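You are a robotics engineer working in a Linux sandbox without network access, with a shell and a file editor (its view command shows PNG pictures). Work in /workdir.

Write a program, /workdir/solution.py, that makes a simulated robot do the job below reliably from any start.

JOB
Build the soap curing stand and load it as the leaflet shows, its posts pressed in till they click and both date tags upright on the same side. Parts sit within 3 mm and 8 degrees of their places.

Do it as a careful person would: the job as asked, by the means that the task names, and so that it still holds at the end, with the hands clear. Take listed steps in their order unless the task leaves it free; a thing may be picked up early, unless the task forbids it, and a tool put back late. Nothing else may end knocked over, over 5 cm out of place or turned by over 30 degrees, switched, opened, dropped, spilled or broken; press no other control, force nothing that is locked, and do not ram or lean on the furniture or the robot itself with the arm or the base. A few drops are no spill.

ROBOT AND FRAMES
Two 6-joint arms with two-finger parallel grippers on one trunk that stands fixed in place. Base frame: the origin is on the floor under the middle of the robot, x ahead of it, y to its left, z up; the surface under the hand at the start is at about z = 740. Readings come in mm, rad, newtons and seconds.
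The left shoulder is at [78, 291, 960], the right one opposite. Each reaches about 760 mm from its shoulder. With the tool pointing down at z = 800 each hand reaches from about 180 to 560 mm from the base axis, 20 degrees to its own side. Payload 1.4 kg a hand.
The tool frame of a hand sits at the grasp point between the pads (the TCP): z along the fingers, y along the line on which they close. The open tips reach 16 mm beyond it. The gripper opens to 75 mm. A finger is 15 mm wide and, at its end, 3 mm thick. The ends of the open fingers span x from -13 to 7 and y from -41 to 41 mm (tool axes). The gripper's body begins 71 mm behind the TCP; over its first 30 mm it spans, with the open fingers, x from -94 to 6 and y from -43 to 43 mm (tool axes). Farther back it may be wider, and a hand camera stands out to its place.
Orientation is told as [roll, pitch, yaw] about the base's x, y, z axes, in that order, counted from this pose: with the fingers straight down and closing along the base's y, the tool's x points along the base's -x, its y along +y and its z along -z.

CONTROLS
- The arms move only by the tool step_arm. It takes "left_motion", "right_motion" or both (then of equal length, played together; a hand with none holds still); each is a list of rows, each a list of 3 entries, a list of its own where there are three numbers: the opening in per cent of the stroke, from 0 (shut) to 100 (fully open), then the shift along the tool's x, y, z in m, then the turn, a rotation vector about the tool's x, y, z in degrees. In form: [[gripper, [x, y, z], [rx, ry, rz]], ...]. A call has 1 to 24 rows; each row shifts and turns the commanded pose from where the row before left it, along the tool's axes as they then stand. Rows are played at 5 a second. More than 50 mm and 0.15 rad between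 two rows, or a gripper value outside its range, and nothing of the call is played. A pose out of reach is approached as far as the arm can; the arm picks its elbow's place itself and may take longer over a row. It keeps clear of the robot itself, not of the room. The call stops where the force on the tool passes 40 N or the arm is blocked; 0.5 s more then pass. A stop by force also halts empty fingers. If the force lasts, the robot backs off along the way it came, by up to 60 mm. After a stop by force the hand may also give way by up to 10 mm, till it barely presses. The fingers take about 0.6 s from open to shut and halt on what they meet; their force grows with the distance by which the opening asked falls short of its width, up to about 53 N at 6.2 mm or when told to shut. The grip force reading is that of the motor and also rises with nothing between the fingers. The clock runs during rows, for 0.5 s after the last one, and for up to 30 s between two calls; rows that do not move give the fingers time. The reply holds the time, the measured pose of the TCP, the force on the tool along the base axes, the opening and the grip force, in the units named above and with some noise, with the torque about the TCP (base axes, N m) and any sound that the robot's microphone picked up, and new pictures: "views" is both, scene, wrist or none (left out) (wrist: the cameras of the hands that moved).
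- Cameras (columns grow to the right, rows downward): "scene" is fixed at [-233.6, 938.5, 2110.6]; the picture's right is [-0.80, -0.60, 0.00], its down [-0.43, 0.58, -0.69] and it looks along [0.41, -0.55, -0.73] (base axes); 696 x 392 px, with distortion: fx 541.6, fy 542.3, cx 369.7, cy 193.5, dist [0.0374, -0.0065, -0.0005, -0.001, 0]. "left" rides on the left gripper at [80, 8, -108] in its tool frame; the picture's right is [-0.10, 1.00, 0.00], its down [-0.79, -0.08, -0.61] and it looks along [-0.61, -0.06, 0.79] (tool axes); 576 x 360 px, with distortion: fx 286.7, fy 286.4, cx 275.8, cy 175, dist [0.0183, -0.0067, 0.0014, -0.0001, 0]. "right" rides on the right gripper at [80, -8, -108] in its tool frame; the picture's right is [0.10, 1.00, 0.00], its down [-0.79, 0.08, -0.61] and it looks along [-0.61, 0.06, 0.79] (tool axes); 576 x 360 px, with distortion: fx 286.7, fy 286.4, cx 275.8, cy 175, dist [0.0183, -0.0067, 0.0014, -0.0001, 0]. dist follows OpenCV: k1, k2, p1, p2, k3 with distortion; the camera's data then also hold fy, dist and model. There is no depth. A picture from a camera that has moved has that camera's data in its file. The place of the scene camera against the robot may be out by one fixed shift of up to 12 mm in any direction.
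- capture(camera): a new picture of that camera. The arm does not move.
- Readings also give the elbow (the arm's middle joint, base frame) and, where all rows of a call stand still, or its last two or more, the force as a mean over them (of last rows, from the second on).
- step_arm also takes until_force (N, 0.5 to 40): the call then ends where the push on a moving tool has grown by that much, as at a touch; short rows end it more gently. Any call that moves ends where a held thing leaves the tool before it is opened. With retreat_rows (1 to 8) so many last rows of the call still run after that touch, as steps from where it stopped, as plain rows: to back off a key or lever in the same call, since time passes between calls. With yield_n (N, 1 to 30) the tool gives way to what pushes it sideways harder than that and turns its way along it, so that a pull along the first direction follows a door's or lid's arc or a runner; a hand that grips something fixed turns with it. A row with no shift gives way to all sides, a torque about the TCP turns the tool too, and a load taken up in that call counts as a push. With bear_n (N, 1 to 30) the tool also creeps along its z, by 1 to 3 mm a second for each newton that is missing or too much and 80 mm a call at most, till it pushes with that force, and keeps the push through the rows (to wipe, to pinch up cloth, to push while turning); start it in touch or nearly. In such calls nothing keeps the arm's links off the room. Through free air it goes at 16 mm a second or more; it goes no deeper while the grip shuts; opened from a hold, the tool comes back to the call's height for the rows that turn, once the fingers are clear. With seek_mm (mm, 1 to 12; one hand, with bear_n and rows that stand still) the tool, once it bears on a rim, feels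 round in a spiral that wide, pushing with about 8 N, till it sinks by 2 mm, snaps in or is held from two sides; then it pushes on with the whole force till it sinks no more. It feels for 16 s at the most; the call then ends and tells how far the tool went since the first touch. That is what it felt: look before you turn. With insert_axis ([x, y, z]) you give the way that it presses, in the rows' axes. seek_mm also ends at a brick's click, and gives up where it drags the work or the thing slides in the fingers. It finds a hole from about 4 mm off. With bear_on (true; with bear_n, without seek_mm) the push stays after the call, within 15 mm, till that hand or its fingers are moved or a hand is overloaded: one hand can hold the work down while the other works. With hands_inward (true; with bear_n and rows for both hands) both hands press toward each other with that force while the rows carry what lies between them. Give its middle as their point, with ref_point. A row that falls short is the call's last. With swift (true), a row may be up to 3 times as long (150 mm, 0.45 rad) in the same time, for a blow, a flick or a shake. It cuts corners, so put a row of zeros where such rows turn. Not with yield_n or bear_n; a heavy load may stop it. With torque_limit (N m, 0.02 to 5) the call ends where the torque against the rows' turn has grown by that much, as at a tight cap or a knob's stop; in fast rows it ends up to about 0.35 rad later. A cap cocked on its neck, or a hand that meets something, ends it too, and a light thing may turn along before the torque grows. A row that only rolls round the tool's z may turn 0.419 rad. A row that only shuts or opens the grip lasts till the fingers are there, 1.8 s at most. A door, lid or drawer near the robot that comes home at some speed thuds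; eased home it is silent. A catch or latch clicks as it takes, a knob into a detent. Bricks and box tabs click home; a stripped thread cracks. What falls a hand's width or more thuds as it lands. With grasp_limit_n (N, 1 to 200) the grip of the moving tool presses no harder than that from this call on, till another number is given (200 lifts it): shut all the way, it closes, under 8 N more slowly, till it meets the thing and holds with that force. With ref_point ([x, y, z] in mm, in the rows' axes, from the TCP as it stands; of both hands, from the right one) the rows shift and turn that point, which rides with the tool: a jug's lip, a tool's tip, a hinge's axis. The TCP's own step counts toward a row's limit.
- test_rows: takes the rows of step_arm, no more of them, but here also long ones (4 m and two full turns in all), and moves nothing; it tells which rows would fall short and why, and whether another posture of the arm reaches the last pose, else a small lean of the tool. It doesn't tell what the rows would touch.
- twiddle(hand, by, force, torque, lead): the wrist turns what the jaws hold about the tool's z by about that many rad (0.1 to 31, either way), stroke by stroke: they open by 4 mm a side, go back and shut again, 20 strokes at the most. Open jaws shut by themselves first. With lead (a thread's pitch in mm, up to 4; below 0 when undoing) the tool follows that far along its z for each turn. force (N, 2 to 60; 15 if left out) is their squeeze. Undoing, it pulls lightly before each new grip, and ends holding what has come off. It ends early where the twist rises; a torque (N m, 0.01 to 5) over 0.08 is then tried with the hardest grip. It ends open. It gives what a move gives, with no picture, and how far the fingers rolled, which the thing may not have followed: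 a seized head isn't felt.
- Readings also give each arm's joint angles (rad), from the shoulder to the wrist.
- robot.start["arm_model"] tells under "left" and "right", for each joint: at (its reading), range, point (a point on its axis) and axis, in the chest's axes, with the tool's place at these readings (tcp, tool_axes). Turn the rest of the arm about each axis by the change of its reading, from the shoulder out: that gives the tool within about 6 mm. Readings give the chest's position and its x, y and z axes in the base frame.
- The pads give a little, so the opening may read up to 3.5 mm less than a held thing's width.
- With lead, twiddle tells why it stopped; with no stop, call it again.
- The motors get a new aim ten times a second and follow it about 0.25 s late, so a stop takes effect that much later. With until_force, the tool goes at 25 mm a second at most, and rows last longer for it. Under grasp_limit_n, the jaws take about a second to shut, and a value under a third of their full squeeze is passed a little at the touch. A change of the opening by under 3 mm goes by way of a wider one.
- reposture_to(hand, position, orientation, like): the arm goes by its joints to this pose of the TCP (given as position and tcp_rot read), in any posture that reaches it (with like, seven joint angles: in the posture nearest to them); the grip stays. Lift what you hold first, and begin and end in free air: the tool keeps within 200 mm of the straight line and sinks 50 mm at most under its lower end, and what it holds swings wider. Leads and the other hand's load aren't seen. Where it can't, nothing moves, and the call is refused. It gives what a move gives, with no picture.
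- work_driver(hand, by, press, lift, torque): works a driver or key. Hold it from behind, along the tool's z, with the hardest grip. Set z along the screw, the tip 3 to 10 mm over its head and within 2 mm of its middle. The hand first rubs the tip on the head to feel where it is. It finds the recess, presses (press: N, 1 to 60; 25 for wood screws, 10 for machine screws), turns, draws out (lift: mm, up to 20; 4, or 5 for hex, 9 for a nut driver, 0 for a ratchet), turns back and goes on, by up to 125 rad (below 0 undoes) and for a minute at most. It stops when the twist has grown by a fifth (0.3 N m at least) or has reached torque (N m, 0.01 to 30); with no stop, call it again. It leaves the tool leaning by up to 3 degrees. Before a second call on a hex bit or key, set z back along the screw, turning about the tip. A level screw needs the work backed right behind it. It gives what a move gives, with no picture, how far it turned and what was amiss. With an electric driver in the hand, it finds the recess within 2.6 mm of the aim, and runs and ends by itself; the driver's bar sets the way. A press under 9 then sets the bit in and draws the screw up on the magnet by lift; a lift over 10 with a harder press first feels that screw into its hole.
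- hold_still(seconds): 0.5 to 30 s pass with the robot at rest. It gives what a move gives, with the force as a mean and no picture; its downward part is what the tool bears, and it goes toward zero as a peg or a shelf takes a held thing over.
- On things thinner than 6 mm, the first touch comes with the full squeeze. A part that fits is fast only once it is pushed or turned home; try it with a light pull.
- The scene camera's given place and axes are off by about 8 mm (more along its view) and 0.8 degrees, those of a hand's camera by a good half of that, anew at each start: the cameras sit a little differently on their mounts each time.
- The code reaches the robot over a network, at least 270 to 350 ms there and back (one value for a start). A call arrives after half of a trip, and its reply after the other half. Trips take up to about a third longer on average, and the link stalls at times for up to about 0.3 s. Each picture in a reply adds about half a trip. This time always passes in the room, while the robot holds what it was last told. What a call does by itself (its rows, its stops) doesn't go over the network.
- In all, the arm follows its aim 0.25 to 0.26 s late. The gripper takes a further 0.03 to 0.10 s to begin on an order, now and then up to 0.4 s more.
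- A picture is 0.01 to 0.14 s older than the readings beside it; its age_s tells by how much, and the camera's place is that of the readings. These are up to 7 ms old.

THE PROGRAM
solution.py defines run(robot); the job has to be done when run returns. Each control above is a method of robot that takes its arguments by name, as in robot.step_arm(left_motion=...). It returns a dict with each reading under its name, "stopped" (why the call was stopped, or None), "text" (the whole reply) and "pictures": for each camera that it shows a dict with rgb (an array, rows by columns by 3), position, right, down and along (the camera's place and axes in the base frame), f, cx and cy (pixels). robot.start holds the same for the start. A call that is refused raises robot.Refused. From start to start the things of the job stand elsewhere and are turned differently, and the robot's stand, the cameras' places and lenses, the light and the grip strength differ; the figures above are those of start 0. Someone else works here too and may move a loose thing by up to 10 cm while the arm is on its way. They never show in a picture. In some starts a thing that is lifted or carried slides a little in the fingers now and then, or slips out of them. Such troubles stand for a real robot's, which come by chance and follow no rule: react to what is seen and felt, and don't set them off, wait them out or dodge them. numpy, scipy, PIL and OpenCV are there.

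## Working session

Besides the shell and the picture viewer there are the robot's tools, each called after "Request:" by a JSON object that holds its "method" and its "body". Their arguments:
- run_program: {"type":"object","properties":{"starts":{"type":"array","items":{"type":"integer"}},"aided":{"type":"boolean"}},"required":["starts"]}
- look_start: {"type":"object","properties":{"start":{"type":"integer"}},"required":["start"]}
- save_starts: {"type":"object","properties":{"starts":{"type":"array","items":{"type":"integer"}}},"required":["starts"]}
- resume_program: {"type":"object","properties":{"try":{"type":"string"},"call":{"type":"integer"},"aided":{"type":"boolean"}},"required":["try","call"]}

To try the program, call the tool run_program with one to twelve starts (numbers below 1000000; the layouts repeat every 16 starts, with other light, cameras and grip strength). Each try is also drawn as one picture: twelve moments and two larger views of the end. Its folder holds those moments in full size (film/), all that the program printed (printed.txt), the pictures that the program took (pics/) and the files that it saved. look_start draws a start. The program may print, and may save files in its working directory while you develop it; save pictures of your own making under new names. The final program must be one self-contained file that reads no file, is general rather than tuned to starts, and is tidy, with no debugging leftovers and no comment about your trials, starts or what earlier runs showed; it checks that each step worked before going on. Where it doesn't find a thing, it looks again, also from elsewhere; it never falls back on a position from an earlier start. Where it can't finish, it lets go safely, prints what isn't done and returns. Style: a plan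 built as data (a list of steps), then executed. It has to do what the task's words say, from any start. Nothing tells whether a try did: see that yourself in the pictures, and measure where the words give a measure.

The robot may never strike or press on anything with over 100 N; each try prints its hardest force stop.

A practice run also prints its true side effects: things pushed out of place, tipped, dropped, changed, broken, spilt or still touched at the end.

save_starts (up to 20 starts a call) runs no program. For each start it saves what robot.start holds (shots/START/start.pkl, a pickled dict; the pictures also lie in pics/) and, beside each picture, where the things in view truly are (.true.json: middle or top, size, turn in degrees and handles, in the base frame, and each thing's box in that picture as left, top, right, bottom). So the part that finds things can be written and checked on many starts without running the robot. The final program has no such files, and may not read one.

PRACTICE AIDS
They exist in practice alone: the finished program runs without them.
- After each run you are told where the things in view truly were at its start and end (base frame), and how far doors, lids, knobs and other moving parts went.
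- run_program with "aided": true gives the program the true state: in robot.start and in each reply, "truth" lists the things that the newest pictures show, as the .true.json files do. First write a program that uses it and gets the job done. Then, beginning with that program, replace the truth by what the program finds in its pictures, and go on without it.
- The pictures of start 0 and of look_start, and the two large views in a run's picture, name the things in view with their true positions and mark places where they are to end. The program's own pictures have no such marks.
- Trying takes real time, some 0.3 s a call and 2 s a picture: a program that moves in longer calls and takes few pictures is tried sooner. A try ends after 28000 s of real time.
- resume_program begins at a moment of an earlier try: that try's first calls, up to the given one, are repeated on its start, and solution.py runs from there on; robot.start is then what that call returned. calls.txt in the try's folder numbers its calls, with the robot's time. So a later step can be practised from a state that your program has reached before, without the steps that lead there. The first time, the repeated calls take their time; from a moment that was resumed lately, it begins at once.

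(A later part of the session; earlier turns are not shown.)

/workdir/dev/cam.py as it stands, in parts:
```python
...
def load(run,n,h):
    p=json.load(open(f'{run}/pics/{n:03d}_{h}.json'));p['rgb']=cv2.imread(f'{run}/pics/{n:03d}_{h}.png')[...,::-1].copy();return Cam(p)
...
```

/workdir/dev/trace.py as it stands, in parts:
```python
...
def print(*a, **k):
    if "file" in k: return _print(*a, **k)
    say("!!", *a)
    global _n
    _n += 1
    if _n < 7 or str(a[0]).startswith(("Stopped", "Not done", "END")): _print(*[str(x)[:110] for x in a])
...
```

Request:
{"method": "run_program", "body": {"starts": [200,201,202,203,204,205,206,207,208,209,210,211]}}

```text
start 200: the program ran to its end; ended at 1033 s after 526 calls; force stops 0; side effects: none; picture: runs/036_start200/film.png
truly, at the start (base frame, mm): curing stand base middle [586.0, -122.0, 761.0], turned -90.0 degrees; upper deck middle [446.0, -122.0, 775.0], turned -90.0 degrees; fresh charcoal soap middle [603.0, -382.0, 771.0], turned 102.0 degrees; fresh clay soap middle [613.0, 188.0, 771.0], turned -47.0 degrees; fresh charcoal soap middle [484.0, -586.0, 751.0], turned -76.0 degrees; fresh clay soap middle [496.0, 415.0, 765.0], turned 110.0 degrees; fresh charcoal soap middle [611.0, 114.0, 771.0], turned 81.0 degrees; fresh clay soap middle [486.0, -481.0, 771.0], turned -90.0 degrees; fresh rose soap middle [703.0, 198.0, 765.0], turned -179.0 degrees; fresh honey soap middle [496.0, -429.0, 771.0], turned -66.0 degrees; fresh rose soap middle [485.0, 242.0, 771.0], turned 106.0 degrees; fresh honey soap middle [623.0, -532.0, 771.0], turned 9.0 degrees; fresh rose soap middle [581.0, 264.0, 771.0], turned -118.0 degrees; fresh honey soap middle [376.0, -563.0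, 770.0], turned 126.0 degrees; blue date tag middle [398.0, -472.0, 766.0], turned -90.0 degrees; orange date tag middle [398.0, -382.0, 766.0], turned -90.0 degrees
truly, at the end (base frame, mm): curing stand base middle [587.0, -122.0, 761.0], turned -90.0 degrees; upper deck middle [587.0, -121.0, 875.0], turned -90.0 degrees; fresh charcoal soap middle [587.0, -201.0, 789.0], turned 90.0 degrees; fresh clay soap middle [587.0, -159.0, 789.0], turned -91.0 degrees; fresh charcoal soap middle [588.0, -86.0, 789.0], turned 91.0 degrees; fresh clay soap middle [587.0, -43.0, 789.0], turned 91.0 degrees; fresh charcoal soap middle [586.0, -1.0, 789.0], turned 90.0 degrees; fresh clay soap middle [586.0, -243.0, 789.0], turned -90.0 degrees; fresh rose soap middle [585.0, -1.0, 879.0], turned -90.0 degrees; fresh honey soap middle [587.0, -241.0, 879.0], turned -90.0 degrees; fresh rose soap middle [588.0, -200.0, 879.0], turned 90.0 degrees; fresh honey soap middle [588.0, -42.0, 879.0], turned 90.0 degrees; fresh rose soap middle [587.0, -85.0, 879.0], turned -90.0 degrees; fresh honey soap middle [585.0, -157.0, 879.0], turned -90.0 degrees; blue date tag middle [549.0, -123.0, 784.0], turned 90.0 degrees; orange date tag middle [549.0, -120.0, 874.0], turned 90.0 degrees
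Trying again: the rose soap is not seen in its place
Trying again: the rose soap slipped out of the fingers

start 201: the program ran to its end; ended at 1065 s after 511 calls; force stops 0; side effects: none; picture: runs/036_start201/film.png
truly, at the start (base frame, mm): curing stand base middle [586.0, -72.0, 761.0], turned -90.0 degrees; upper deck middle [436.0, -94.0, 775.0], turned 95.0 degrees; fresh charcoal soap middle [503.0, -311.0, 771.0], turned -87.0 degrees; fresh clay soap middle [530.0, 352.0, 771.0], turned 7.0 degrees; fresh charcoal soap middle [400.0, -538.0, 751.0], turned -80.0 degrees; fresh clay soap middle [592.0, 152.0, 771.0], turned 86.0 degrees; fresh charcoal soap middle [668.0, 338.0, 769.0], turned -58.0 degrees; fresh clay soap middle [687.0, -484.0, 751.0], turned 9.0 degrees; fresh rose soap middle [434.0, 450.0, 765.0], turned -72.0 degrees; fresh honey soap middle [527.0, -370.0, 771.0], turned -120.0 degrees; fresh rose soap middle [603.0, 241.0, 771.0], turned -17.0 degrees; fresh honey soap middle [497.0, -511.0, 770.0], turned 28.0 degrees; fresh rose soap middle [482.0, 200.0, 771.0], turned 132.0 degrees; fresh honey soap middle [662.0, -369.0, 769.0], turned 107.0 degrees; blue date tag middle [398.0, -422.0, 766.0], turned -90.0 degrees; orange date tag middle [398.0, -332.0, 766.0], turned -90.0 degrees
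truly, at the end (base frame, mm): curing stand base middle [586.0, -72.0, 761.0], turned -90.0 degrees; upper deck middle [587.0, -71.0, 875.0], turned -90.0 degrees; fresh charcoal soap middle [585.0, -152.0, 789.0], turned -90.0 degrees; fresh clay soap middle [586.0, 7.0, 789.0], turned -90.0 degrees; fresh charcoal soap middle [587.0, -37.0, 789.0], turned -90.0 degrees; fresh clay soap middle [587.0, -192.0, 789.0], turned 90.0 degrees; fresh charcoal soap middle [587.0, 48.0, 789.0], turned -89.0 degrees; fresh clay soap middle [586.0, -109.0, 789.0], turned 90.0 degrees; fresh rose soap middle [588.0, 50.0, 879.0], turned -90.0 degrees; fresh honey soap middle [586.0, -192.0, 879.0], turned -90.0 degrees; fresh rose soap middle [588.0, -34.0, 879.0], turned -90.0 degrees; fresh honey soap middle [588.0, -108.0, 879.0], turned 90.0 degrees; fresh rose soap middle [588.0, -150.0, 879.0], turned 90.0 degrees; fresh honey soap middle [588.0, 7.0, 879.0], turned 90.0 degrees; blue date tag middle [551.0, -71.0, 784.0], turned 90.0 degrees; orange date tag middle [550.0, -72.0, 874.0], turned 90.0 degrees
Trying again: the charcoal soap slipped out of the fingers
Trying again: the post is not seen in its place

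start 202: the program ran to its end; ended at 1002 s after 492 calls; force stops 0; side effects: none; picture: runs/036_start202/film.png
truly, at the start (base frame, mm): curing stand base middle [586.0, -22.0, 761.0], turned -90.0 degrees; upper deck middle [446.0, -22.0, 775.0], turned -90.0 degrees; fresh charcoal soap middle [513.0, -320.0, 771.0], turned 2.0 degrees; fresh clay soap middle [548.0, 345.0, 771.0], turned -1.0 degrees; fresh charcoal soap middle [552.0, -418.0, 771.0], turned -85.0 degrees; fresh clay soap middle [475.0, 343.0, 771.0], turned 139.0 degrees; fresh charcoal soap middle [613.0, 373.0, 771.0], turned 94.0 degrees; fresh clay soap middle [443.0, -287.0, 771.0], turned 174.0 degrees; fresh rose soap middle [472.0, 437.0, 768.0], turned 14.0 degrees; fresh honey soap middle [734.0, -312.0, 765.0], turned 68.0 degrees; fresh rose soap middle [625.0, 214.0, 771.0], turned -46.0 degrees; fresh honey soap middle [456.0, -517.0, 765.0], turned 43.0 degrees; fresh rose soap middle [486.0, 213.0, 771.0], turned -90.0 degrees; fresh honey soap middle [661.0, -427.0, 765.0], turned -7.0 degrees; blue date tag middle [398.0, -372.0, 766.0], turned -90.0 degrees; orange date tag middle [398.0, -282.0, 766.0], turned -90.0 degrees
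truly, at the end (base frame, mm): curing stand base middle [586.0, -22.0, 761.0], turned -90.0 degrees; upper deck middle [586.0, -21.0, 875.0], turned -90.0 degrees; fresh charcoal soap middle [585.0, 15.0, 789.0], turned 90.0 degrees; fresh clay soap middle [587.0, -59.0, 789.0], turned -90.0 degrees; fresh charcoal soap middle [586.0, -100.0, 789.0], turned -90.0 degrees; fresh clay soap middle [586.0, 57.0, 789.0], turned 90.0 degrees; fresh charcoal soap middle [586.0, 98.0, 789.0], turned 90.0 degrees; fresh clay soap middle [585.0, -142.0, 789.0], turned -90.0 degrees; fresh rose soap middle [587.0, 15.0, 879.0], turned -90.0 degrees; fresh honey soap middle [588.0, 58.0, 879.0], turned 89.0 degrees; fresh rose soap middle [587.0, -99.0, 879.0], turned -90.0 degrees; fresh honey soap middle [587.0, -141.0, 879.0], turned 90.0 degrees; fresh rose soap middle [588.0, 99.0, 879.0], turned -90.0 degrees; fresh honey soap middle [586.0, -56.0, 879.0], turned 90.0 degrees; blue date tag middle [549.0, -22.0, 784.0], turned 90.0 degrees; orange date tag middle [549.0, -20.0, 874.0], turned -90.0 degrees

start 203: the program ran to its end; ended at 918 s after 424 calls; force stops 0; side effects: none; picture: runs/036_start203/film.png
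truly, at the start (base frame, mm): curing stand base middle [486.0, -22.0, 761.0], turned -90.0 degrees; upper deck middle [346.0, -22.0, 775.0], turned -90.0 degrees; fresh charcoal soap middle [278.0, -474.0, 769.0], turned 146.0 degrees; fresh clay soap middle [485.0, 207.0, 771.0], turned 133.0 degrees; fresh charcoal soap middle [533.0, -264.0, 771.0], turned 112.0 degrees; fresh clay soap middle [371.0, 333.0, 771.0], turned 104.0 degrees; fresh charcoal soap middle [421.0, 424.0, 765.0], turned -92.0 degrees; fresh clay soap middle [355.0, -443.0, 771.0], turned 28.0 degrees; fresh rose soap middle [514.0, 348.0, 771.0], turned -43.0 degrees; fresh honey soap middle [617.0, -463.0, 765.0], turned 30.0 degrees; fresh rose soap middle [526.0, 427.0, 769.0], turned 127.0 degrees; fresh honey soap middle [372.0, -332.0, 771.0], turned 170.0 degrees; fresh rose soap middle [314.0, 487.0, 765.0], turned 134.0 degrees; fresh honey soap middle [457.0, -361.0, 771.0], turned -40.0 degrees; blue date tag middle [298.0, -372.0, 766.0], turned -90.0 degrees; orange date tag middle [298.0, -282.0, 766.0], turned -90.0 degrees
truly, at the end (base frame, mm): curing stand base middle [486.0, -22.0, 761.0], turned -90.0 degrees; upper deck middle [485.0, -22.0, 875.0], turned -90.0 degrees; fresh charcoal soap middle [486.0, 14.0, 789.0], turned -90.0 degrees; fresh clay soap middle [486.0, -58.0, 789.0], turned 90.0 degrees; fresh charcoal soap middle [486.0, -102.0, 789.0], turned 90.0 degrees; fresh clay soap middle [486.0, 56.0, 789.0], turned 90.0 degrees; fresh charcoal soap middle [487.0, 99.0, 789.0], turned -90.0 degrees; fresh clay soap middle [487.0, -143.0, 789.0], turned 90.0 degrees; fresh rose soap middle [486.0, 14.0, 879.0], turned -90.0 degrees; fresh honey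 soap middle [486.0, 57.0, 879.0], turned 90.0 degrees; fresh rose soap middle [487.0, -101.0, 879.0], turned 90.0 degrees; fresh honey soap middle [485.0, -57.0, 879.0], turned -90.0 degrees; fresh rose soap middle [484.0, 99.0, 879.0], turned 90.0 degrees; fresh honey soap middle [485.0, -143.0, 879.0], turned -90.0 degrees; blue date tag middle [450.0, -21.0, 784.0], turned 90.0 degrees; orange date tag middle [448.0, -22.0, 874.0], turned -90.0 degrees
Trying again: the post is not seen in its place

start 204: the program ran to its end; ended at 1026 s after 498 calls; force stops 0; side effects: none; picture: runs/036_start204/film.png
truly, at the start (base frame, mm): curing stand base middle [586.0, -172.0, 761.0], turned -90.0 degrees; upper deck middle [446.0, -172.0, 775.0], turned -90.0 degrees; fresh charcoal soap middle [477.0, -449.0, 771.0], turned 88.0 degrees; fresh clay soap middle [612.0, 54.0, 771.0], turned -82.0 degrees; fresh charcoal soap middle [595.0, -507.0, 771.0], turned -126.0 degrees; fresh clay soap middle [422.0, 333.0, 765.0], turned -26.0 degrees; fresh charcoal soap middle [498.0, 308.0, 765.0], turned 154.0 degrees; fresh clay soap middle [665.0, -439.0, 765.0], turned 174.0 degrees; fresh rose soap middle [457.0, 123.0, 771.0], turned -40.0 degrees; fresh honey soap middle [383.0, -622.0, 765.0], turned -105.0 degrees; fresh rose soap middle [544.0, 85.0, 771.0], turned -12.0 degrees; fresh honey soap middle [624.0, -639.0, 751.0], turned 100.0 degrees; fresh rose soap middle [568.0, 332.0, 765.0], turned -151.0 degrees; fresh honey soap middle [591.0, -407.0, 771.0], turned -90.0 degrees; blue date tag middle [398.0, -522.0, 766.0], turned -90.0 degrees; orange date tag middle [398.0, -432.0, 766.0], turned -90.0 degrees
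truly, at the end (base frame, mm): curing stand base middle [586.0, -172.0, 761.0], turned -90.0 degrees; upper deck middle [586.0, -171.0, 875.0], turned -90.0 degrees; fresh charcoal soap middle [586.0, -250.0, 789.0], turned 90.0 degrees; fresh clay soap middle [586.0, -293.0, 789.0], turned -89.0 degrees; fresh charcoal soap middle [587.0, -137.0, 789.0], turned -90.0 degrees; fresh clay soap middle [587.0, -93.0, 789.0], turned -90.0 degrees; fresh charcoal soap middle [587.0, -52.0, 789.0], turned 90.0 degrees; fresh clay soap middle [587.0, -208.0, 789.0], turned 90.0 degrees; fresh rose soap middle [587.0, -249.0, 879.0], turned -89.0 degrees; fresh honey soap middle [585.0, -94.0, 879.0], turned -90.0 degrees; fresh rose soap middle [586.0, -50.0, 879.0], turned 89.0 degrees; fresh honey soap middle [587.0, -207.0, 879.0], turned 90.0 degrees; fresh rose soap middle [585.0, -135.0, 879.0], turned -89.0 degrees; fresh honey soap middle [587.0, -293.0, 879.0], turned -90.0 degrees; blue date tag middle [550.0, -171.0, 784.0], turned 90.0 degrees; orange date tag middle [549.0, -171.0, 874.0], turned 90.0 degrees

start 205: the program ran to its end; ended at 948 s after 461 calls; force stops 0; side effects: none; picture: runs/036_start205/film.png
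truly, at the start (base frame, mm): curing stand base middle [486.0, -72.0, 761.0], turned -90.0 degrees; upper deck middle [346.0, -72.0, 775.0], turned -90.0 degrees; fresh charcoal soap middle [434.0, -355.0, 771.0], turned -104.0 degrees; fresh clay soap middle [453.0, 167.0, 771.0], turned -119.0 degrees; fresh charcoal soap middle [284.0, -517.0, 769.0], turned -49.0 degrees; fresh clay soap middle [603.0, 297.0, 765.0], turned -123.0 degrees; fresh charcoal soap middle [545.0, 389.0, 751.0], turned -100.0 degrees; fresh clay soap middle [407.0, -458.0, 771.0], turned 60.0 degrees; fresh rose soap middle [395.0, 430.0, 765.0], turned 173.0 degrees; fresh honey soap middle [495.0, -451.0, 771.0], turned 173.0 degrees; fresh rose soap middle [552.0, 197.0, 770.0], turned 124.0 degrees; fresh honey soap middle [565.0, -484.0, 769.0], turned -79.0 degrees; fresh rose soap middle [461.0, 365.0, 770.0], turned 20.0 degrees; fresh honey soap middle [671.0, -340.0, 765.0], turned 174.0 degrees; blue date tag middle [298.0, -422.0, 766.0], turned -90.0 degrees; orange date tag middle [298.0, -332.0, 766.0], turned -90.0 degrees
truly, at the end (base frame, mm): curing stand base middle [486.0, -72.0, 761.0], turned -90.0 degrees; upper deck middle [486.0, -72.0, 875.0], turned -90.0 degrees; fresh charcoal soap middle [486.0, -152.0, 789.0], turned -91.0 degrees; fresh clay soap middle [487.0, 7.0, 789.0], turned -90.0 degrees; fresh charcoal soap middle [486.0, -36.0, 789.0], turned 91.0 degrees; fresh clay soap middle [487.0, -107.0, 789.0], turned -90.0 degrees; fresh charcoal soap middle [485.0, 48.0, 789.0], turned -90.0 degrees; fresh clay soap middle [487.0, -193.0, 789.0], turned 90.0 degrees; fresh rose soap middle [488.0, -150.0, 879.0], turned 91.0 degrees; fresh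 honey soap middle [487.0, -194.0, 879.0], turned -90.0 degrees; fresh rose soap middle [485.0, 48.0, 879.0], turned 90.0 degrees; fresh honey soap middle [487.0, 6.0, 879.0], turned -90.0 degrees; fresh rose soap middle [487.0, -36.0, 879.0], turned -90.0 degrees; fresh honey soap middle [487.0, -108.0, 879.0], turned 91.0 degrees; corner post middle [452.0, 90.0, 806.0], turned -100.0 degrees; corner post middle [520.0, 90.0, 806.0], turned -79.0 degrees

start 206: the program ran to its end; ended at 898 s after 434 calls; force stops 0; side effects: none; picture: runs/036_start206/film.png
truly, at the start (base frame, mm): curing stand base middle [486.0, -22.0, 761.0], turned -90.0 degrees; upper deck middle [346.0, -22.0, 775.0], turned -90.0 degrees; fresh charcoal soap middle [461.0, -470.0, 769.0], turned -163.0 degrees; fresh clay soap middle [555.0, 347.0, 770.0], turned 129.0 degrees; fresh charcoal soap middle [612.0, -451.0, 765.0], turned -14.0 degrees; fresh clay soap middle [386.0, 275.0, 771.0], turned -90.0 degrees; fresh charcoal soap middle [390.0, 413.0, 771.0], turned 22.0 degrees; fresh clay soap middle [405.0, -343.0, 771.0], turned -81.0 degrees; fresh rose soap middle [452.0, 430.0, 769.0], turned 162.0 degrees; fresh honey soap middle [367.0, -491.0, 751.0], turned -107.0 degrees; fresh rose soap middle [530.0, 255.0, 771.0], turned 177.0 degrees; fresh honey soap middle [665.0, -306.0, 765.0], turned 70.0 degrees; fresh rose soap middle [427.0, 343.0, 771.0], turned -85.0 degrees; fresh honey soap middle [503.0, -361.0, 771.0], turned 155.0 degrees; blue date tag middle [298.0, -372.0, 766.0], turned -90.0 degrees; orange date tag middle [298.0, -282.0, 766.0], turned -90.0 degrees
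truly, at the end (base frame, mm): curing stand base middle [486.0, -22.0, 761.0], turned -90.0 degrees; upper deck middle [487.0, -23.0, 875.0], turned -90.0 degrees; fresh charcoal soap middle [486.0, 13.0, 789.0], turned -90.0 degrees; fresh clay soap middle [486.0, -59.0, 789.0], turned 90.0 degrees; fresh charcoal soap middle [486.0, -101.0, 789.0], turned 90.0 degrees; fresh clay soap middle [487.0, 56.0, 789.0], turned -90.0 degrees; fresh charcoal soap middle [486.0, 99.0, 789.0], turned 90.0 degrees; fresh clay soap middle [487.0, -144.0, 789.0], turned -90.0 degrees; fresh rose soap middle [487.0, -100.0, 879.0], turned 90.0 degrees; fresh honey soap middle [486.0, -59.0, 879.0], turned -90.0 degrees; fresh rose soap middle [488.0, 12.0, 879.0], turned -90.0 degrees; fresh honey soap middle [488.0, 56.0, 879.0], turned 90.0 degrees; fresh rose soap middle [487.0, 98.0, 879.0], turned -91.0 degrees; fresh honey soap middle [486.0, -143.0, 879.0], turned 90.0 degrees; blue date tag middle [450.0, -22.0, 784.0], turned 91.0 degrees; orange date tag middle [449.0, -22.0, 874.0], turned -90.0 degrees

start 207: the program ran to its end; ended at 1049 s after 473 calls; force stops 0; side effects: none; picture: runs/036_start207/film.png
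truly, at the start (base frame, mm): curing stand base middle [536.0, -222.0, 761.0], turned -90.0 degrees; upper deck middle [397.0, -243.0, 775.0], turned 82.0 degrees; fresh charcoal soap middle [702.0, -618.0, 765.0], turned -173.0 degrees; fresh clay soap middle [425.0, 62.0, 771.0], turned 94.0 degrees; fresh charcoal soap middle [438.0, -507.0, 771.0], turned 44.0 degrees; fresh clay soap middle [591.0, 204.0, 771.0], turned 179.0 degrees; fresh charcoal soap middle [559.0, 41.0, 771.0], turned 3.0 degrees; fresh clay soap middle [336.0, -671.0, 765.0], turned -86.0 degrees; fresh rose soap middle [640.0, 67.0, 765.0], turned 68.0 degrees; fresh honey soap middle [517.0, -501.0, 771.0], turned -28.0 degrees; fresh rose soap middle [466.0, 242.0, 751.0], turned -78.0 degrees; fresh honey soap middle [481.0, -593.0, 771.0], turned -150.0 degrees; fresh rose soap middle [436.0, 13.0, 771.0], turned -90.0 degrees; fresh honey soap middle [398.0, -594.0, 771.0], turned -136.0 degrees; blue date tag middle [348.0, -572.0, 766.0], turned -90.0 degrees; orange date tag middle [348.0, -482.0, 766.0], turned -90.0 degrees
truly, at the end (base frame, mm): curing stand base middle [536.0, -222.0, 761.0], turned -90.0 degrees; upper deck middle [535.0, -222.0, 875.0], turned -90.0 degrees; fresh charcoal soap middle [537.0, -300.0, 789.0], turned -90.0 degrees; fresh clay soap middle [536.0, -258.0, 789.0], turned 90.0 degrees; fresh charcoal soap middle [536.0, -186.0, 789.0], turned 90.0 degrees; fresh clay soap middle [537.0, -144.0, 789.0], turned -92.0 degrees; fresh charcoal soap middle [537.0, -100.0, 789.0], turned -90.0 degrees; fresh clay soap middle [535.0, -342.0, 789.0], turned 90.0 degrees; fresh rose soap middle [534.0, -185.0, 879.0], turned 90.0 degrees; fresh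 honey soap middle [536.0, -257.0, 879.0], turned -90.0 degrees; fresh rose soap middle [534.0, -101.0, 879.0], turned 91.0 degrees; fresh honey soap middle [535.0, -342.0, 879.0], turned -90.0 degrees; fresh rose soap middle [536.0, -300.0, 879.0], turned -90.0 degrees; fresh honey soap middle [536.0, -144.0, 879.0], turned -90.0 degrees; blue date tag middle [500.0, -222.0, 784.0], turned -90.0 degrees; orange date tag middle [498.0, -221.0, 874.0], turned 90.0 degrees
Trying again: the charcoal soap is not seen in its place

start 208: the program ran to its end; ended at 902 s after 426 calls; force stops 0; side effects: none; picture: runs/036_start208/film.png
truly, at the start (base frame, mm): curing stand base middle [536.0, -72.0, 761.0], turned -90.0 degrees; upper deck middle [396.0, -72.0, 775.0], turned -90.0 degrees; fresh charcoal soap middle [398.0, -339.0, 771.0], turned 89.0 degrees; fresh clay soap middle [553.0, 154.0, 771.0], turned 106.0 degrees; fresh charcoal soap middle [725.0, -335.0, 765.0], turned 139.0 degrees; fresh clay soap middle [368.0, 386.0, 768.0], turned -18.0 degrees; fresh charcoal soap middle [692.0, 231.0, 765.0], turned 63.0 degrees; fresh clay soap middle [387.0, -520.0, 765.0], turned -85.0 degrees; fresh rose soap middle [430.0, 229.0, 771.0], turned 135.0 degrees; fresh honey soap middle [517.0, -306.0, 771.0], turned 156.0 degrees; fresh rose soap middle [544.0, 402.0, 765.0], turned 72.0 degrees; fresh honey soap middle [521.0, -475.0, 771.0], turned 178.0 degrees; fresh rose soap middle [504.0, 246.0, 771.0], turned 168.0 degrees; fresh honey soap middle [418.0, -279.0, 771.0], turned -98.0 degrees; blue date tag middle [348.0, -422.0, 766.0], turned -90.0 degrees; orange date tag middle [348.0, -332.0, 766.0], turned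 -90.0 degrees
truly, at the end (base frame, mm): curing stand base middle [537.0, -72.0, 761.0], turned -90.0 degrees; upper deck middle [536.0, -71.0, 875.0], turned -90.0 degrees; fresh charcoal soap middle [537.0, -151.0, 789.0], turned 90.0 degrees; fresh clay soap middle [537.0, -107.0, 789.0], turned 91.0 degrees; fresh charcoal soap middle [538.0, -35.0, 789.0], turned 90.0 degrees; fresh clay soap middle [536.0, 8.0, 789.0], turned -90.0 degrees; fresh charcoal soap middle [538.0, 50.0, 789.0], turned 90.0 degrees; fresh clay soap middle [538.0, -193.0, 789.0], turned -90.0 degrees; fresh rose soap middle [538.0, -150.0, 879.0], turned 90.0 degrees; fresh honey soap middle [537.0, 7.0, 879.0], turned 90.0 degrees; fresh rose soap middle [537.0, -35.0, 879.0], turned 91.0 degrees; fresh honey soap middle [535.0, -192.0, 879.0], turned -90.0 degrees; fresh rose soap middle [536.0, 50.0, 879.0], turned -90.0 degrees; fresh honey soap middle [535.0, -108.0, 879.0], turned -90.0 degrees; blue date tag middle [501.0, -71.0, 784.0], turned 91.0 degrees; orange date tag middle [499.0, -71.0, 874.0], turned 90.0 degrees

start 209: the program ran to its end; ended at 1277 s after 586 calls; force stops 0; side effects: cr bar10 on the floor; picture: runs/036_start209/film.png
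truly, at the start (base frame, mm): curing stand base middle [586.0, -22.0, 761.0], turned -90.0 degrees; upper deck middle [446.0, -22.0, 775.0], turned -90.0 degrees; fresh charcoal soap middle [562.0, -520.0, 765.0], turned 25.0 degrees; fresh clay soap middle [568.0, 389.0, 771.0], turned -37.0 degrees; fresh charcoal soap middle [737.0, -332.0, 765.0], turned 165.0 degrees; fresh clay soap middle [537.0, 275.0, 771.0], turned -14.0 degrees; fresh charcoal soap middle [351.0, 231.0, 765.0], turned 1.0 degrees; fresh clay soap middle [621.0, -434.0, 771.0], turned 0.0 degrees; fresh rose soap middle [614.0, 304.0, 771.0], turned -98.0 degrees; fresh honey soap middle [544.0, -393.0, 771.0], turned 152.0 degrees; fresh rose soap middle [465.0, 470.0, 765.0], turned -64.0 degrees; fresh honey soap middle [433.0, -431.0, 771.0], turned -76.0 degrees; fresh rose soap middle [455.0, 217.0, 771.0], turned -23.0 degrees; fresh honey soap middle [613.0, -253.0, 771.0], turned -161.0 degrees; blue date tag middle [398.0, -372.0, 766.0], turned -90.0 degrees; orange date tag middle [398.0, -282.0, 766.0], turned -90.0 degrees
truly, at the end (base frame, mm): curing stand base middle [586.0, -22.0, 761.0], turned -90.0 degrees; upper deck middle [586.0, -22.0, 875.0], turned -90.0 degrees; fresh charcoal soap middle [587.0, 14.0, 789.0], turned 90.0 degrees; fresh clay soap middle [585.0, 55.0, 789.0], turned -90.0 degrees; fresh charcoal soap middle [587.0, -101.0, 789.0], turned 90.0 degrees; fresh clay soap middle [585.0, -57.0, 789.0], turned -90.0 degrees; fresh charcoal soap middle [586.0, 99.0, 789.0], turned -91.0 degrees; fresh clay soap middle [587.0, -143.0, 789.0], turned 90.0 degrees; fresh rose soap middle [587.0, 14.0, 879.0], turned -90.0 degrees; fresh honey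 soap middle [586.0, -57.0, 879.0], turned -89.0 degrees; fresh rose soap middle [586.0, 99.0, 879.0], turned -90.0 degrees; fresh honey soap middle [586.0, -144.0, 879.0], turned -90.0 degrees; fresh honey soap middle [613.0, -253.0, 771.0], turned -161.0 degrees; blue date tag middle [549.0, -21.0, 784.0], turned 90.0 degrees; orange date tag middle [398.0, -282.0, 766.0], turned -90.0 degrees; corner post middle [552.0, 140.0, 806.0], turned 1.0 degrees
Trying again: the honey soap slipped out of the fingers
Trying again: the rose soap slipped out of the fingers
Stopped: not found: rose soap
Not done: stand the upper soaps in the deck; put the orange tag into the deck

start 210: the program ran to its end; ended at 1069 s after 504 calls; force stops 0; side effects: none; picture: runs/036_start210/film.png
truly, at the start (base frame, mm): curing stand base middle [536.0, -222.0, 761.0], turned -90.0 degrees; upper deck middle [396.0, -222.0, 775.0], turned -90.0 degrees; fresh charcoal soap middle [481.0, -523.0, 771.0], turned 3.0 degrees; fresh clay soap middle [641.0, 50.0, 751.0], turned 160.0 degrees; fresh charcoal soap middle [683.0, -514.0, 765.0], turned -9.0 degrees; fresh clay soap middle [320.0, -74.0, 771.0], turned -176.0 degrees; fresh charcoal soap middle [497.0, 140.0, 771.0], turned -147.0 degrees; fresh clay soap middle [628.0, -638.0, 751.0], turned -116.0 degrees; fresh rose soap middle [623.0, 177.0, 751.0], turned -70.0 degrees; fresh honey soap middle [324.0, -671.0, 769.0], turned 16.0 degrees; fresh rose soap middle [435.0, 14.0, 771.0], turned 149.0 degrees; fresh honey soap middle [477.0, -691.0, 765.0], turned -67.0 degrees; fresh rose soap middle [556.0, 278.0, 765.0], turned 120.0 degrees; fresh honey soap middle [483.0, -449.0,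 771.0], turned 61.0 degrees; blue date tag middle [348.0, -572.0, 766.0], turned -90.0 degrees; orange date tag middle [348.0, -482.0, 766.0], turned -90.0 degrees
truly, at the end (base frame, mm): curing stand base middle [536.0, -222.0, 761.0], turned -90.0 degrees; upper deck middle [536.0, -221.0, 875.0], turned -90.0 degrees; fresh charcoal soap middle [537.0, -185.0, 789.0], turned 90.0 degrees; fresh clay soap middle [536.0, -143.0, 789.0], turned -89.0 degrees; fresh charcoal soap middle [537.0, -301.0, 789.0], turned -91.0 degrees; fresh clay soap middle [537.0, -343.0, 789.0], turned 90.0 degrees; fresh charcoal soap middle [536.0, -102.0, 789.0], turned -90.0 degrees; fresh clay soap middle [535.0, -258.0, 789.0], turned 90.0 degrees; fresh rose soap middle [537.0, -186.0, 879.0], turned 90.0 degrees; fresh honey soap middle [537.0, -257.0, 879.0], turned 90.0 degrees; fresh rose soap middle [535.0, -299.0, 879.0], turned 90.0 degrees; fresh honey soap middle [535.0, -342.0, 879.0], turned -90.0 degrees; fresh rose soap middle [535.0, -101.0, 879.0], turned 90.0 degrees; fresh honey soap middle [535.0, -144.0, 879.0], turned 90.0 degrees; blue date tag middle [500.0, -221.0, 784.0], turned -90.0 degrees; orange date tag middle [499.0, -221.0, 874.0], turned 90.0 degrees

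start 211: the program ran to its end; ended at 948 s after 423 calls; force stops 0; side effects: none; picture: runs/036_start211/film.png
truly, at the start (base frame, mm): curing stand base middle [552.0, -77.0, 761.0], turned 89.0 degrees; upper deck middle [420.0, -119.0, 775.0], turned -92.0 degrees; fresh charcoal soap middle [377.0, -385.0, 771.0], turned -3.0 degrees; fresh clay soap middle [552.0, 233.0, 771.0], turned 72.0 degrees; fresh charcoal soap middle [567.0, -501.0, 771.0], turned 104.0 degrees; fresh clay soap middle [436.0, 225.0, 771.0], turned -90.0 degrees; fresh charcoal soap middle [411.0, 379.0, 769.0], turned 40.0 degrees; fresh clay soap middle [296.0, -281.0, 765.0], turned -178.0 degrees; fresh rose soap middle [432.0, 161.0, 771.0], turned 22.0 degrees; fresh honey soap middle [397.0, -475.0, 771.0], turned 80.0 degrees; fresh rose soap middle [463.0, 292.0, 771.0], turned -33.0 degrees; fresh honey soap middle [463.0, -403.0, 771.0], turned 28.0 degrees; fresh rose soap middle [575.0, 433.0, 765.0], turned -141.0 degrees; fresh honey soap middle [616.0, -321.0, 769.0], turned -69.0 degrees; blue date tag middle [348.0, -422.0, 766.0], turned -90.0 degrees; orange date tag middle [348.0, -332.0, 766.0], turned -90.0 degrees
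truly, at the end (base frame, mm): curing stand base middle [552.0, -77.0, 761.0], turned 89.0 degrees; upper deck middle [553.0, -77.0, 875.0], turned 89.0 degrees; fresh charcoal soap middle [550.0, -198.0, 789.0], turned -91.0 degrees; fresh clay soap middle [554.0, -41.0, 789.0], turned 89.0 degrees; fresh charcoal soap middle [552.0, -114.0, 789.0], turned 89.0 degrees; fresh clay soap middle [555.0, 44.0, 789.0], turned -91.0 degrees; fresh charcoal soap middle [553.0, 2.0, 789.0], turned 89.0 degrees; fresh clay soap middle [551.0, -155.0, 789.0], turned -91.0 degrees; fresh rose soap middle [553.0, -114.0, 879.0], turned 89.0 degrees; fresh honey soap middle [554.0, -40.0, 879.0], turned 89.0 degrees; fresh rose soap middle [552.0, -198.0, 879.0], turned -91.0 degrees; fresh honey soap middle [552.0, -154.0, 879.0], turned 89.0 degrees; fresh rose soap middle [556.0, 2.0, 879.0], turned -91.0 degrees; fresh honey soap middle [556.0, 44.0, 879.0], turned -91.0 degrees; orange date tag middle [589.0, -77.0, 874.0], turned 89.0 degrees; corner post middle [589.0, 84.0, 806.0], turned -112.0 degrees
```

```bash
cd /workdir && ls runs/036_start209 runs/036_start209/film; ls runs/036_start209/pics | tail -3; head -c 1500 runs/036_start209/calls.txt; echo; grep -n -i "left the\|slip\|thud\|leaves" runs/036_start209/calls.txt | head; ls runs/036_start205/pics | tail -4; ls runs/036_start211/pics | tail -4
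```

```text
runs/036_start209:
calls.txt
film
film.png
pics
printed.txt
solution.py

runs/036_start209/film:
00_0s.png
01_38s.png
02_89s.png
03_138s.png
04_196s.png
05_280s.png
06_451s.png
07_627s.png
08_775s.png
09_913s.png
10_1136s.png
11_1277s.png
642_right.png
644_right.json
644_right.png
1 2.7 s step_arm
2 5.5 s step_arm
3 5.8 s capture
4 9.0 s step_arm
5 9.3 s capture
6 13.0 s step_arm
7 13.3 s capture
8 16.8 s step_arm
9 17.1 s capture
10 21.4 s step_arm
11 21.7 s capture
12 26.4 s step_arm
13 26.7 s capture
14 29.8 s step_arm
15 30.1 s capture
16 33.2 s step_arm
17 33.6 s capture
18 38.5 s step_arm
19 38.8 s capture
20 44.6 s step_arm
21 44.9 s capture
22 48.5 s step_arm
23 52.3 s step_arm
24 52.6 s capture
25 56.6 s step_arm
26 56.9 s capture
27 60.7 s step_arm
28 61.0 s capture
29 65.4 s step_arm
30 65.7 s capture
31 70.8 s step_arm
32 71.1 s capture
33 74.6 s step_arm
34 74.8 s capture
35 78.1 s step_arm
36 78.4 s capture
37 83.2 s step_arm
38 83.5 s capture
39 89.4 s step_arm
40 89.7 s capture
41 104.6 s step_arm
42 105.0 s capture
43 108.6 s step_arm
44 110.9 s step_arm
45 112.6 s step_arm
46 118.0 s step_arm
47 118.3 s capture
48 120.1 s step_arm
49 121.1 s step_arm
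50 122.1 s step_arm
51 123.1 s step_arm
52 124.5 s step_arm
53 125.8 s step_arm
54 127.0 s step_arm
55 127.3 s capture
56 129.0 s step_arm
57 130.8 s step_arm
58 131.1 s capture
59 138.2 s step_arm
60 139.8 s step_arm
61 140.2 s capture
62 143.8 s step_arm
63 146.1 s step_arm
64 147.7 s step_arm
65 153.4 s step_arm
66 154.4 s step_arm
67 154.7 s capture
68 156.7 s step_arm
69 157.7 s step_arm
70 158.7 s step_arm
71 160.1 s step_arm
72 161.3 s step_arm
73 161.6 s capture
74 163.4 s step_arm
75 163.7 s capture
76 165.4 s step_arm
77 167.2 s step_arm
78 167.5 s capture
79 174.1 s step_arm
80
509_right.json
509_right.png
511_right.json
511_right.png
471_right.json
471_right.png
473_right.json
473_right.png
```

View /workdir/runs/036_start209/film.png

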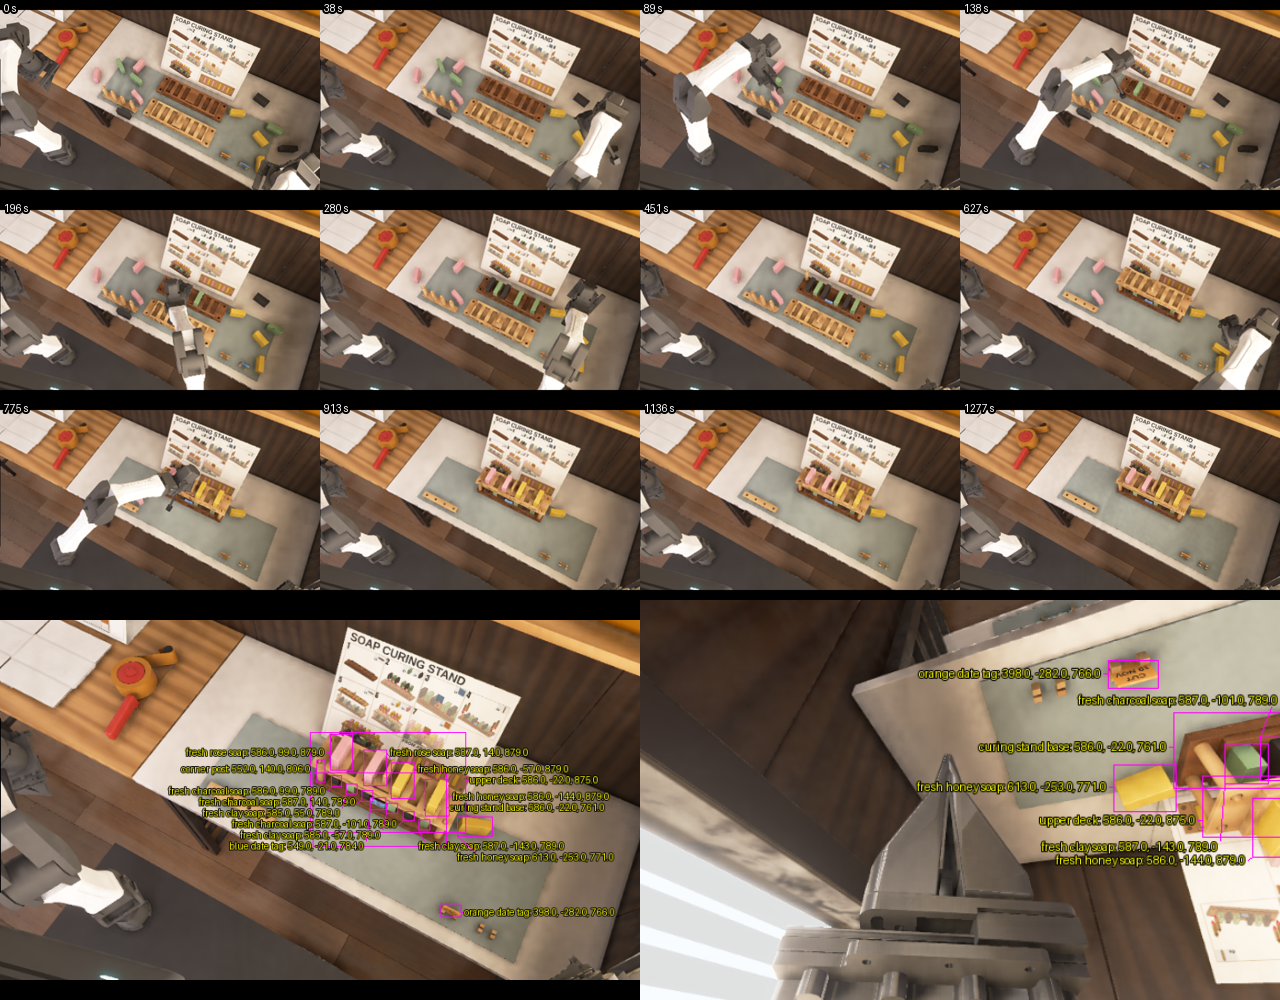

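```bash
cd /workdir && awk '$2>770 && $2<930' runs/036_start209/calls.txt | tr '\n' ';' | cut -c1-2500; echo; python - <<'E'
import json,glob,numpy as np
fs=sorted(glob.glob('runs/036_start209/pics/*.json'))
print(open(fs[-1]).read()[:600])
for f in fs:
    n=int(f.split('/')[-1][:3])
    if 420<n<530:
        d=json.load(open(f)); print(f.split('/')[-1], np.round(d.get('position')), np.round(d.get('along'),2), d.get('time_s'))
E
```

```text
372 770.9 s step_arm;373 772.1 s step_arm;374 772.5 s capture;375 774.7 s step_arm;376 776.5 s step_arm;377 776.8 s capture;378 782.9 s step_arm;379 784.1 s step_arm;380 789.8 s step_arm;381 790.1 s capture;382 793.8 s step_arm;383 795.9 s step_arm;384 797.5 s step_arm;385 800.8 s step_arm;386 801.8 s step_arm;387 804.3 s step_arm;388 804.6 s capture;389 808.4 s step_arm;390 808.7 s capture;391 814.1 s step_arm;392 814.4 s capture;393 821.3 s step_arm;394 821.6 s capture;395 824.4 s step_arm;396 824.7 s capture;397 829.3 s step_arm;398 834.5 s step_arm;399 834.8 s capture;400 840.2 s step_arm;401 840.5 s capture;402 843.7 s step_arm;403 844.0 s capture;404 846.8 s step_arm;405 847.1 s capture;406 853.0 s step_arm;407 853.3 s capture;408 856.9 s step_arm;409 857.2 s capture;410 859.8 s step_arm;411 860.1 s capture;412 865.6 s step_arm;413 865.9 s capture;414 868.2 s step_arm;415 868.5 s capture;416 873.7 s step_arm;417 877.5 s step_arm;418 877.8 s capture;419 884.7 s step_arm;420 889.1 s step_arm;421 889.4 s capture;422 894.0 s step_arm;423 894.3 s capture;424 897.3 s step_arm;425 897.6 s capture;426 903.0 s step_arm;427 903.4 s capture;428 906.7 s step_arm;429 907.0 s capture;430 912.8 s step_arm;431 914.0 s step_arm;432 917.4 s step_arm;433 917.8 s capture;434 924.0 s step_arm;435 928.2 s step_arm;436 928.5 s capture;

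{"position": [495.9, -377.5, 987.7], "right": [0.4583, 0.8884, -0.0269], "down": [0.2843, -0.1177, 0.9515], "along": [0.8421, -0.4437, -0.3065], "f": 286.7, "cx": 275.8, "cy": 175.0, "fy": 286.4, "dist": [0.0183, -0.0067, 0.0014, -0.0001, 0], "model": "radial", "age_s": 0.032}
423_left.json [445.  17. 908.] [ 0.99 -0.03 -0.1 ] None
427_left.json [434.  17. 936.] [ 0.99 -0.03 -0.1 ] None
431_right.json [390.  41. 852.] [ 0.33  0.94 -0.  ] None
438_right.json [ 363.  -48. 1014.] [ 0.57  0.62 -0.54] None
440_right.json [248.  97. 954.] [ 0.94  0.   -0.34] None
442_right.json [ 493. -215. 1004.] [ 0.    0.96 -0.28] None
445_right.json [208.  85. 968.] [ 0.85  0.43 -0.32] None
447_right.json [357. -56. 961.] [ 0.32  0.9  -0.3 ] None
450_left.json [ 459.  324. 1076.] [-0.05 -0.65 -0.76] None
452_left.json [ 440.  182. 1033.] [ 0.04 -0.82 -0.57] None
454_left.json [ 271.   65. 1027.] [ 0.75 -0.38 -0.53] None
456_left.json [ 205. -115.  964.] [ 0.92  0.29 -0.26] None
458_left.json [406. 174. 966.] [ 0.96  0.08 -0.28] None
460_left.json [527. 415. 970.] [ 0.51 -0.79 -0.33] None
462_left.json [432. 311. 967.] [ 0.85 -0.43 -0.31] None
465_left.json [ 447.  192. 1019.] [ 0.68 -0.66 -0.3 ] None
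467_left.json [ 370.   49. 1017.] [ 0.92 -0.25 -0.29] None
470_right.json [ 497. -287. 1016.] [ 0.51  0.81 -0.29] None
473_left.json [ 392.  525. 1079.] [ 0.29 -0.59 -0.75] None
475_left.json [ 359.  324. 1070.] [ 0.5   0.47 -0.73] None
477_left.json [185. 412. 968.] [ 0.95  0.01 -0.33] None
479_left.json [431.  22. 971.] [ 0.07 -0.95 -0.31] None
481_left.json [251. -72. 964.] [ 0.71 -0.63 -0.3 ] None
486_right.json [ 386. -356. 1072.] [ 0.36  0.59 -0.73] None
489_left.json [455. 565. 972.] [ 0.76 -0.56 -0.33] None
492_left.json [517. 196. 962.] [ 0.58  0.76 -0.28] None
494_left.json [410. 366. 967.] [ 0.94  0.16 -0.3 ] None
497_right.json [ 413. -210.  965.] [ 0.94 -0.09 -0.32] None
499_right.json [ 464. -407.  964.] [ 0.75  0.6  -0.28] None
501_right.json [ 426.  -51. 1018.] [ 0.77 -0.54 -0.33] None
504_right.json [ 402. -348. 1073.] [ 0.3  -0.59 -0.75] None
506_right.json [ 253. -447. 1029.] [ 0.84 -0.03 -0.54] None
508_right.json [ 412. -198.  968.] [ 0.18 -0.92 -0.33] None
510_right.json [ 483. -282.  965.] [ 0.72 -0.63 -0.31] None
512_right.json [ 413. -474.  962.] [ 0.95  0.08 -0.31] None
514_right.json [ 441. -341.  966.] [ 0.87 -0.39 -0.31] None
516_right.json [ 358.  -52. 1039.] [ 0.59  0.6  -0.54] None
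518_right.json [231.  95. 975.] [ 0.94  0.02 -0.34] None
520_right.json [ 492. -229. 1027.] [ 0.01  0.96 -0.28] None
522_right.json [294.  40. 987.] [ 0.93  0.2  -0.32] None
524_right.json [ 409. -144.  982.] [ 0.54  0.79 -0.3 ] None
528_left.json [ 446.  258. 1058.] [ 0.48 -0.68 -0.55] None
```

```bash
cd /workdir && python - <<'E'
import cv2,numpy as np
def im(r,n): return cv2.imread(f'runs/{r}/pics/{n}.png')
a=[im('036_start209',n) for n in ('431_right','438_right','440_right','445_right')]
cv2.imwrite('v/a209.png',np.vstack([np.hstack(a[:2]),np.hstack(a[2:])]))
import glob
b=[]
for r in ('036_start205','036_start211'):
    fs=sorted(glob.glob(f'runs/{r}/pics/*.png'))
    b.append(np.hstack([cv2.imread(f) for f in fs[-2:]]))
cv2.imwrite('v/b205.png',np.vstack(b))
E
```

```text
(no output)
```

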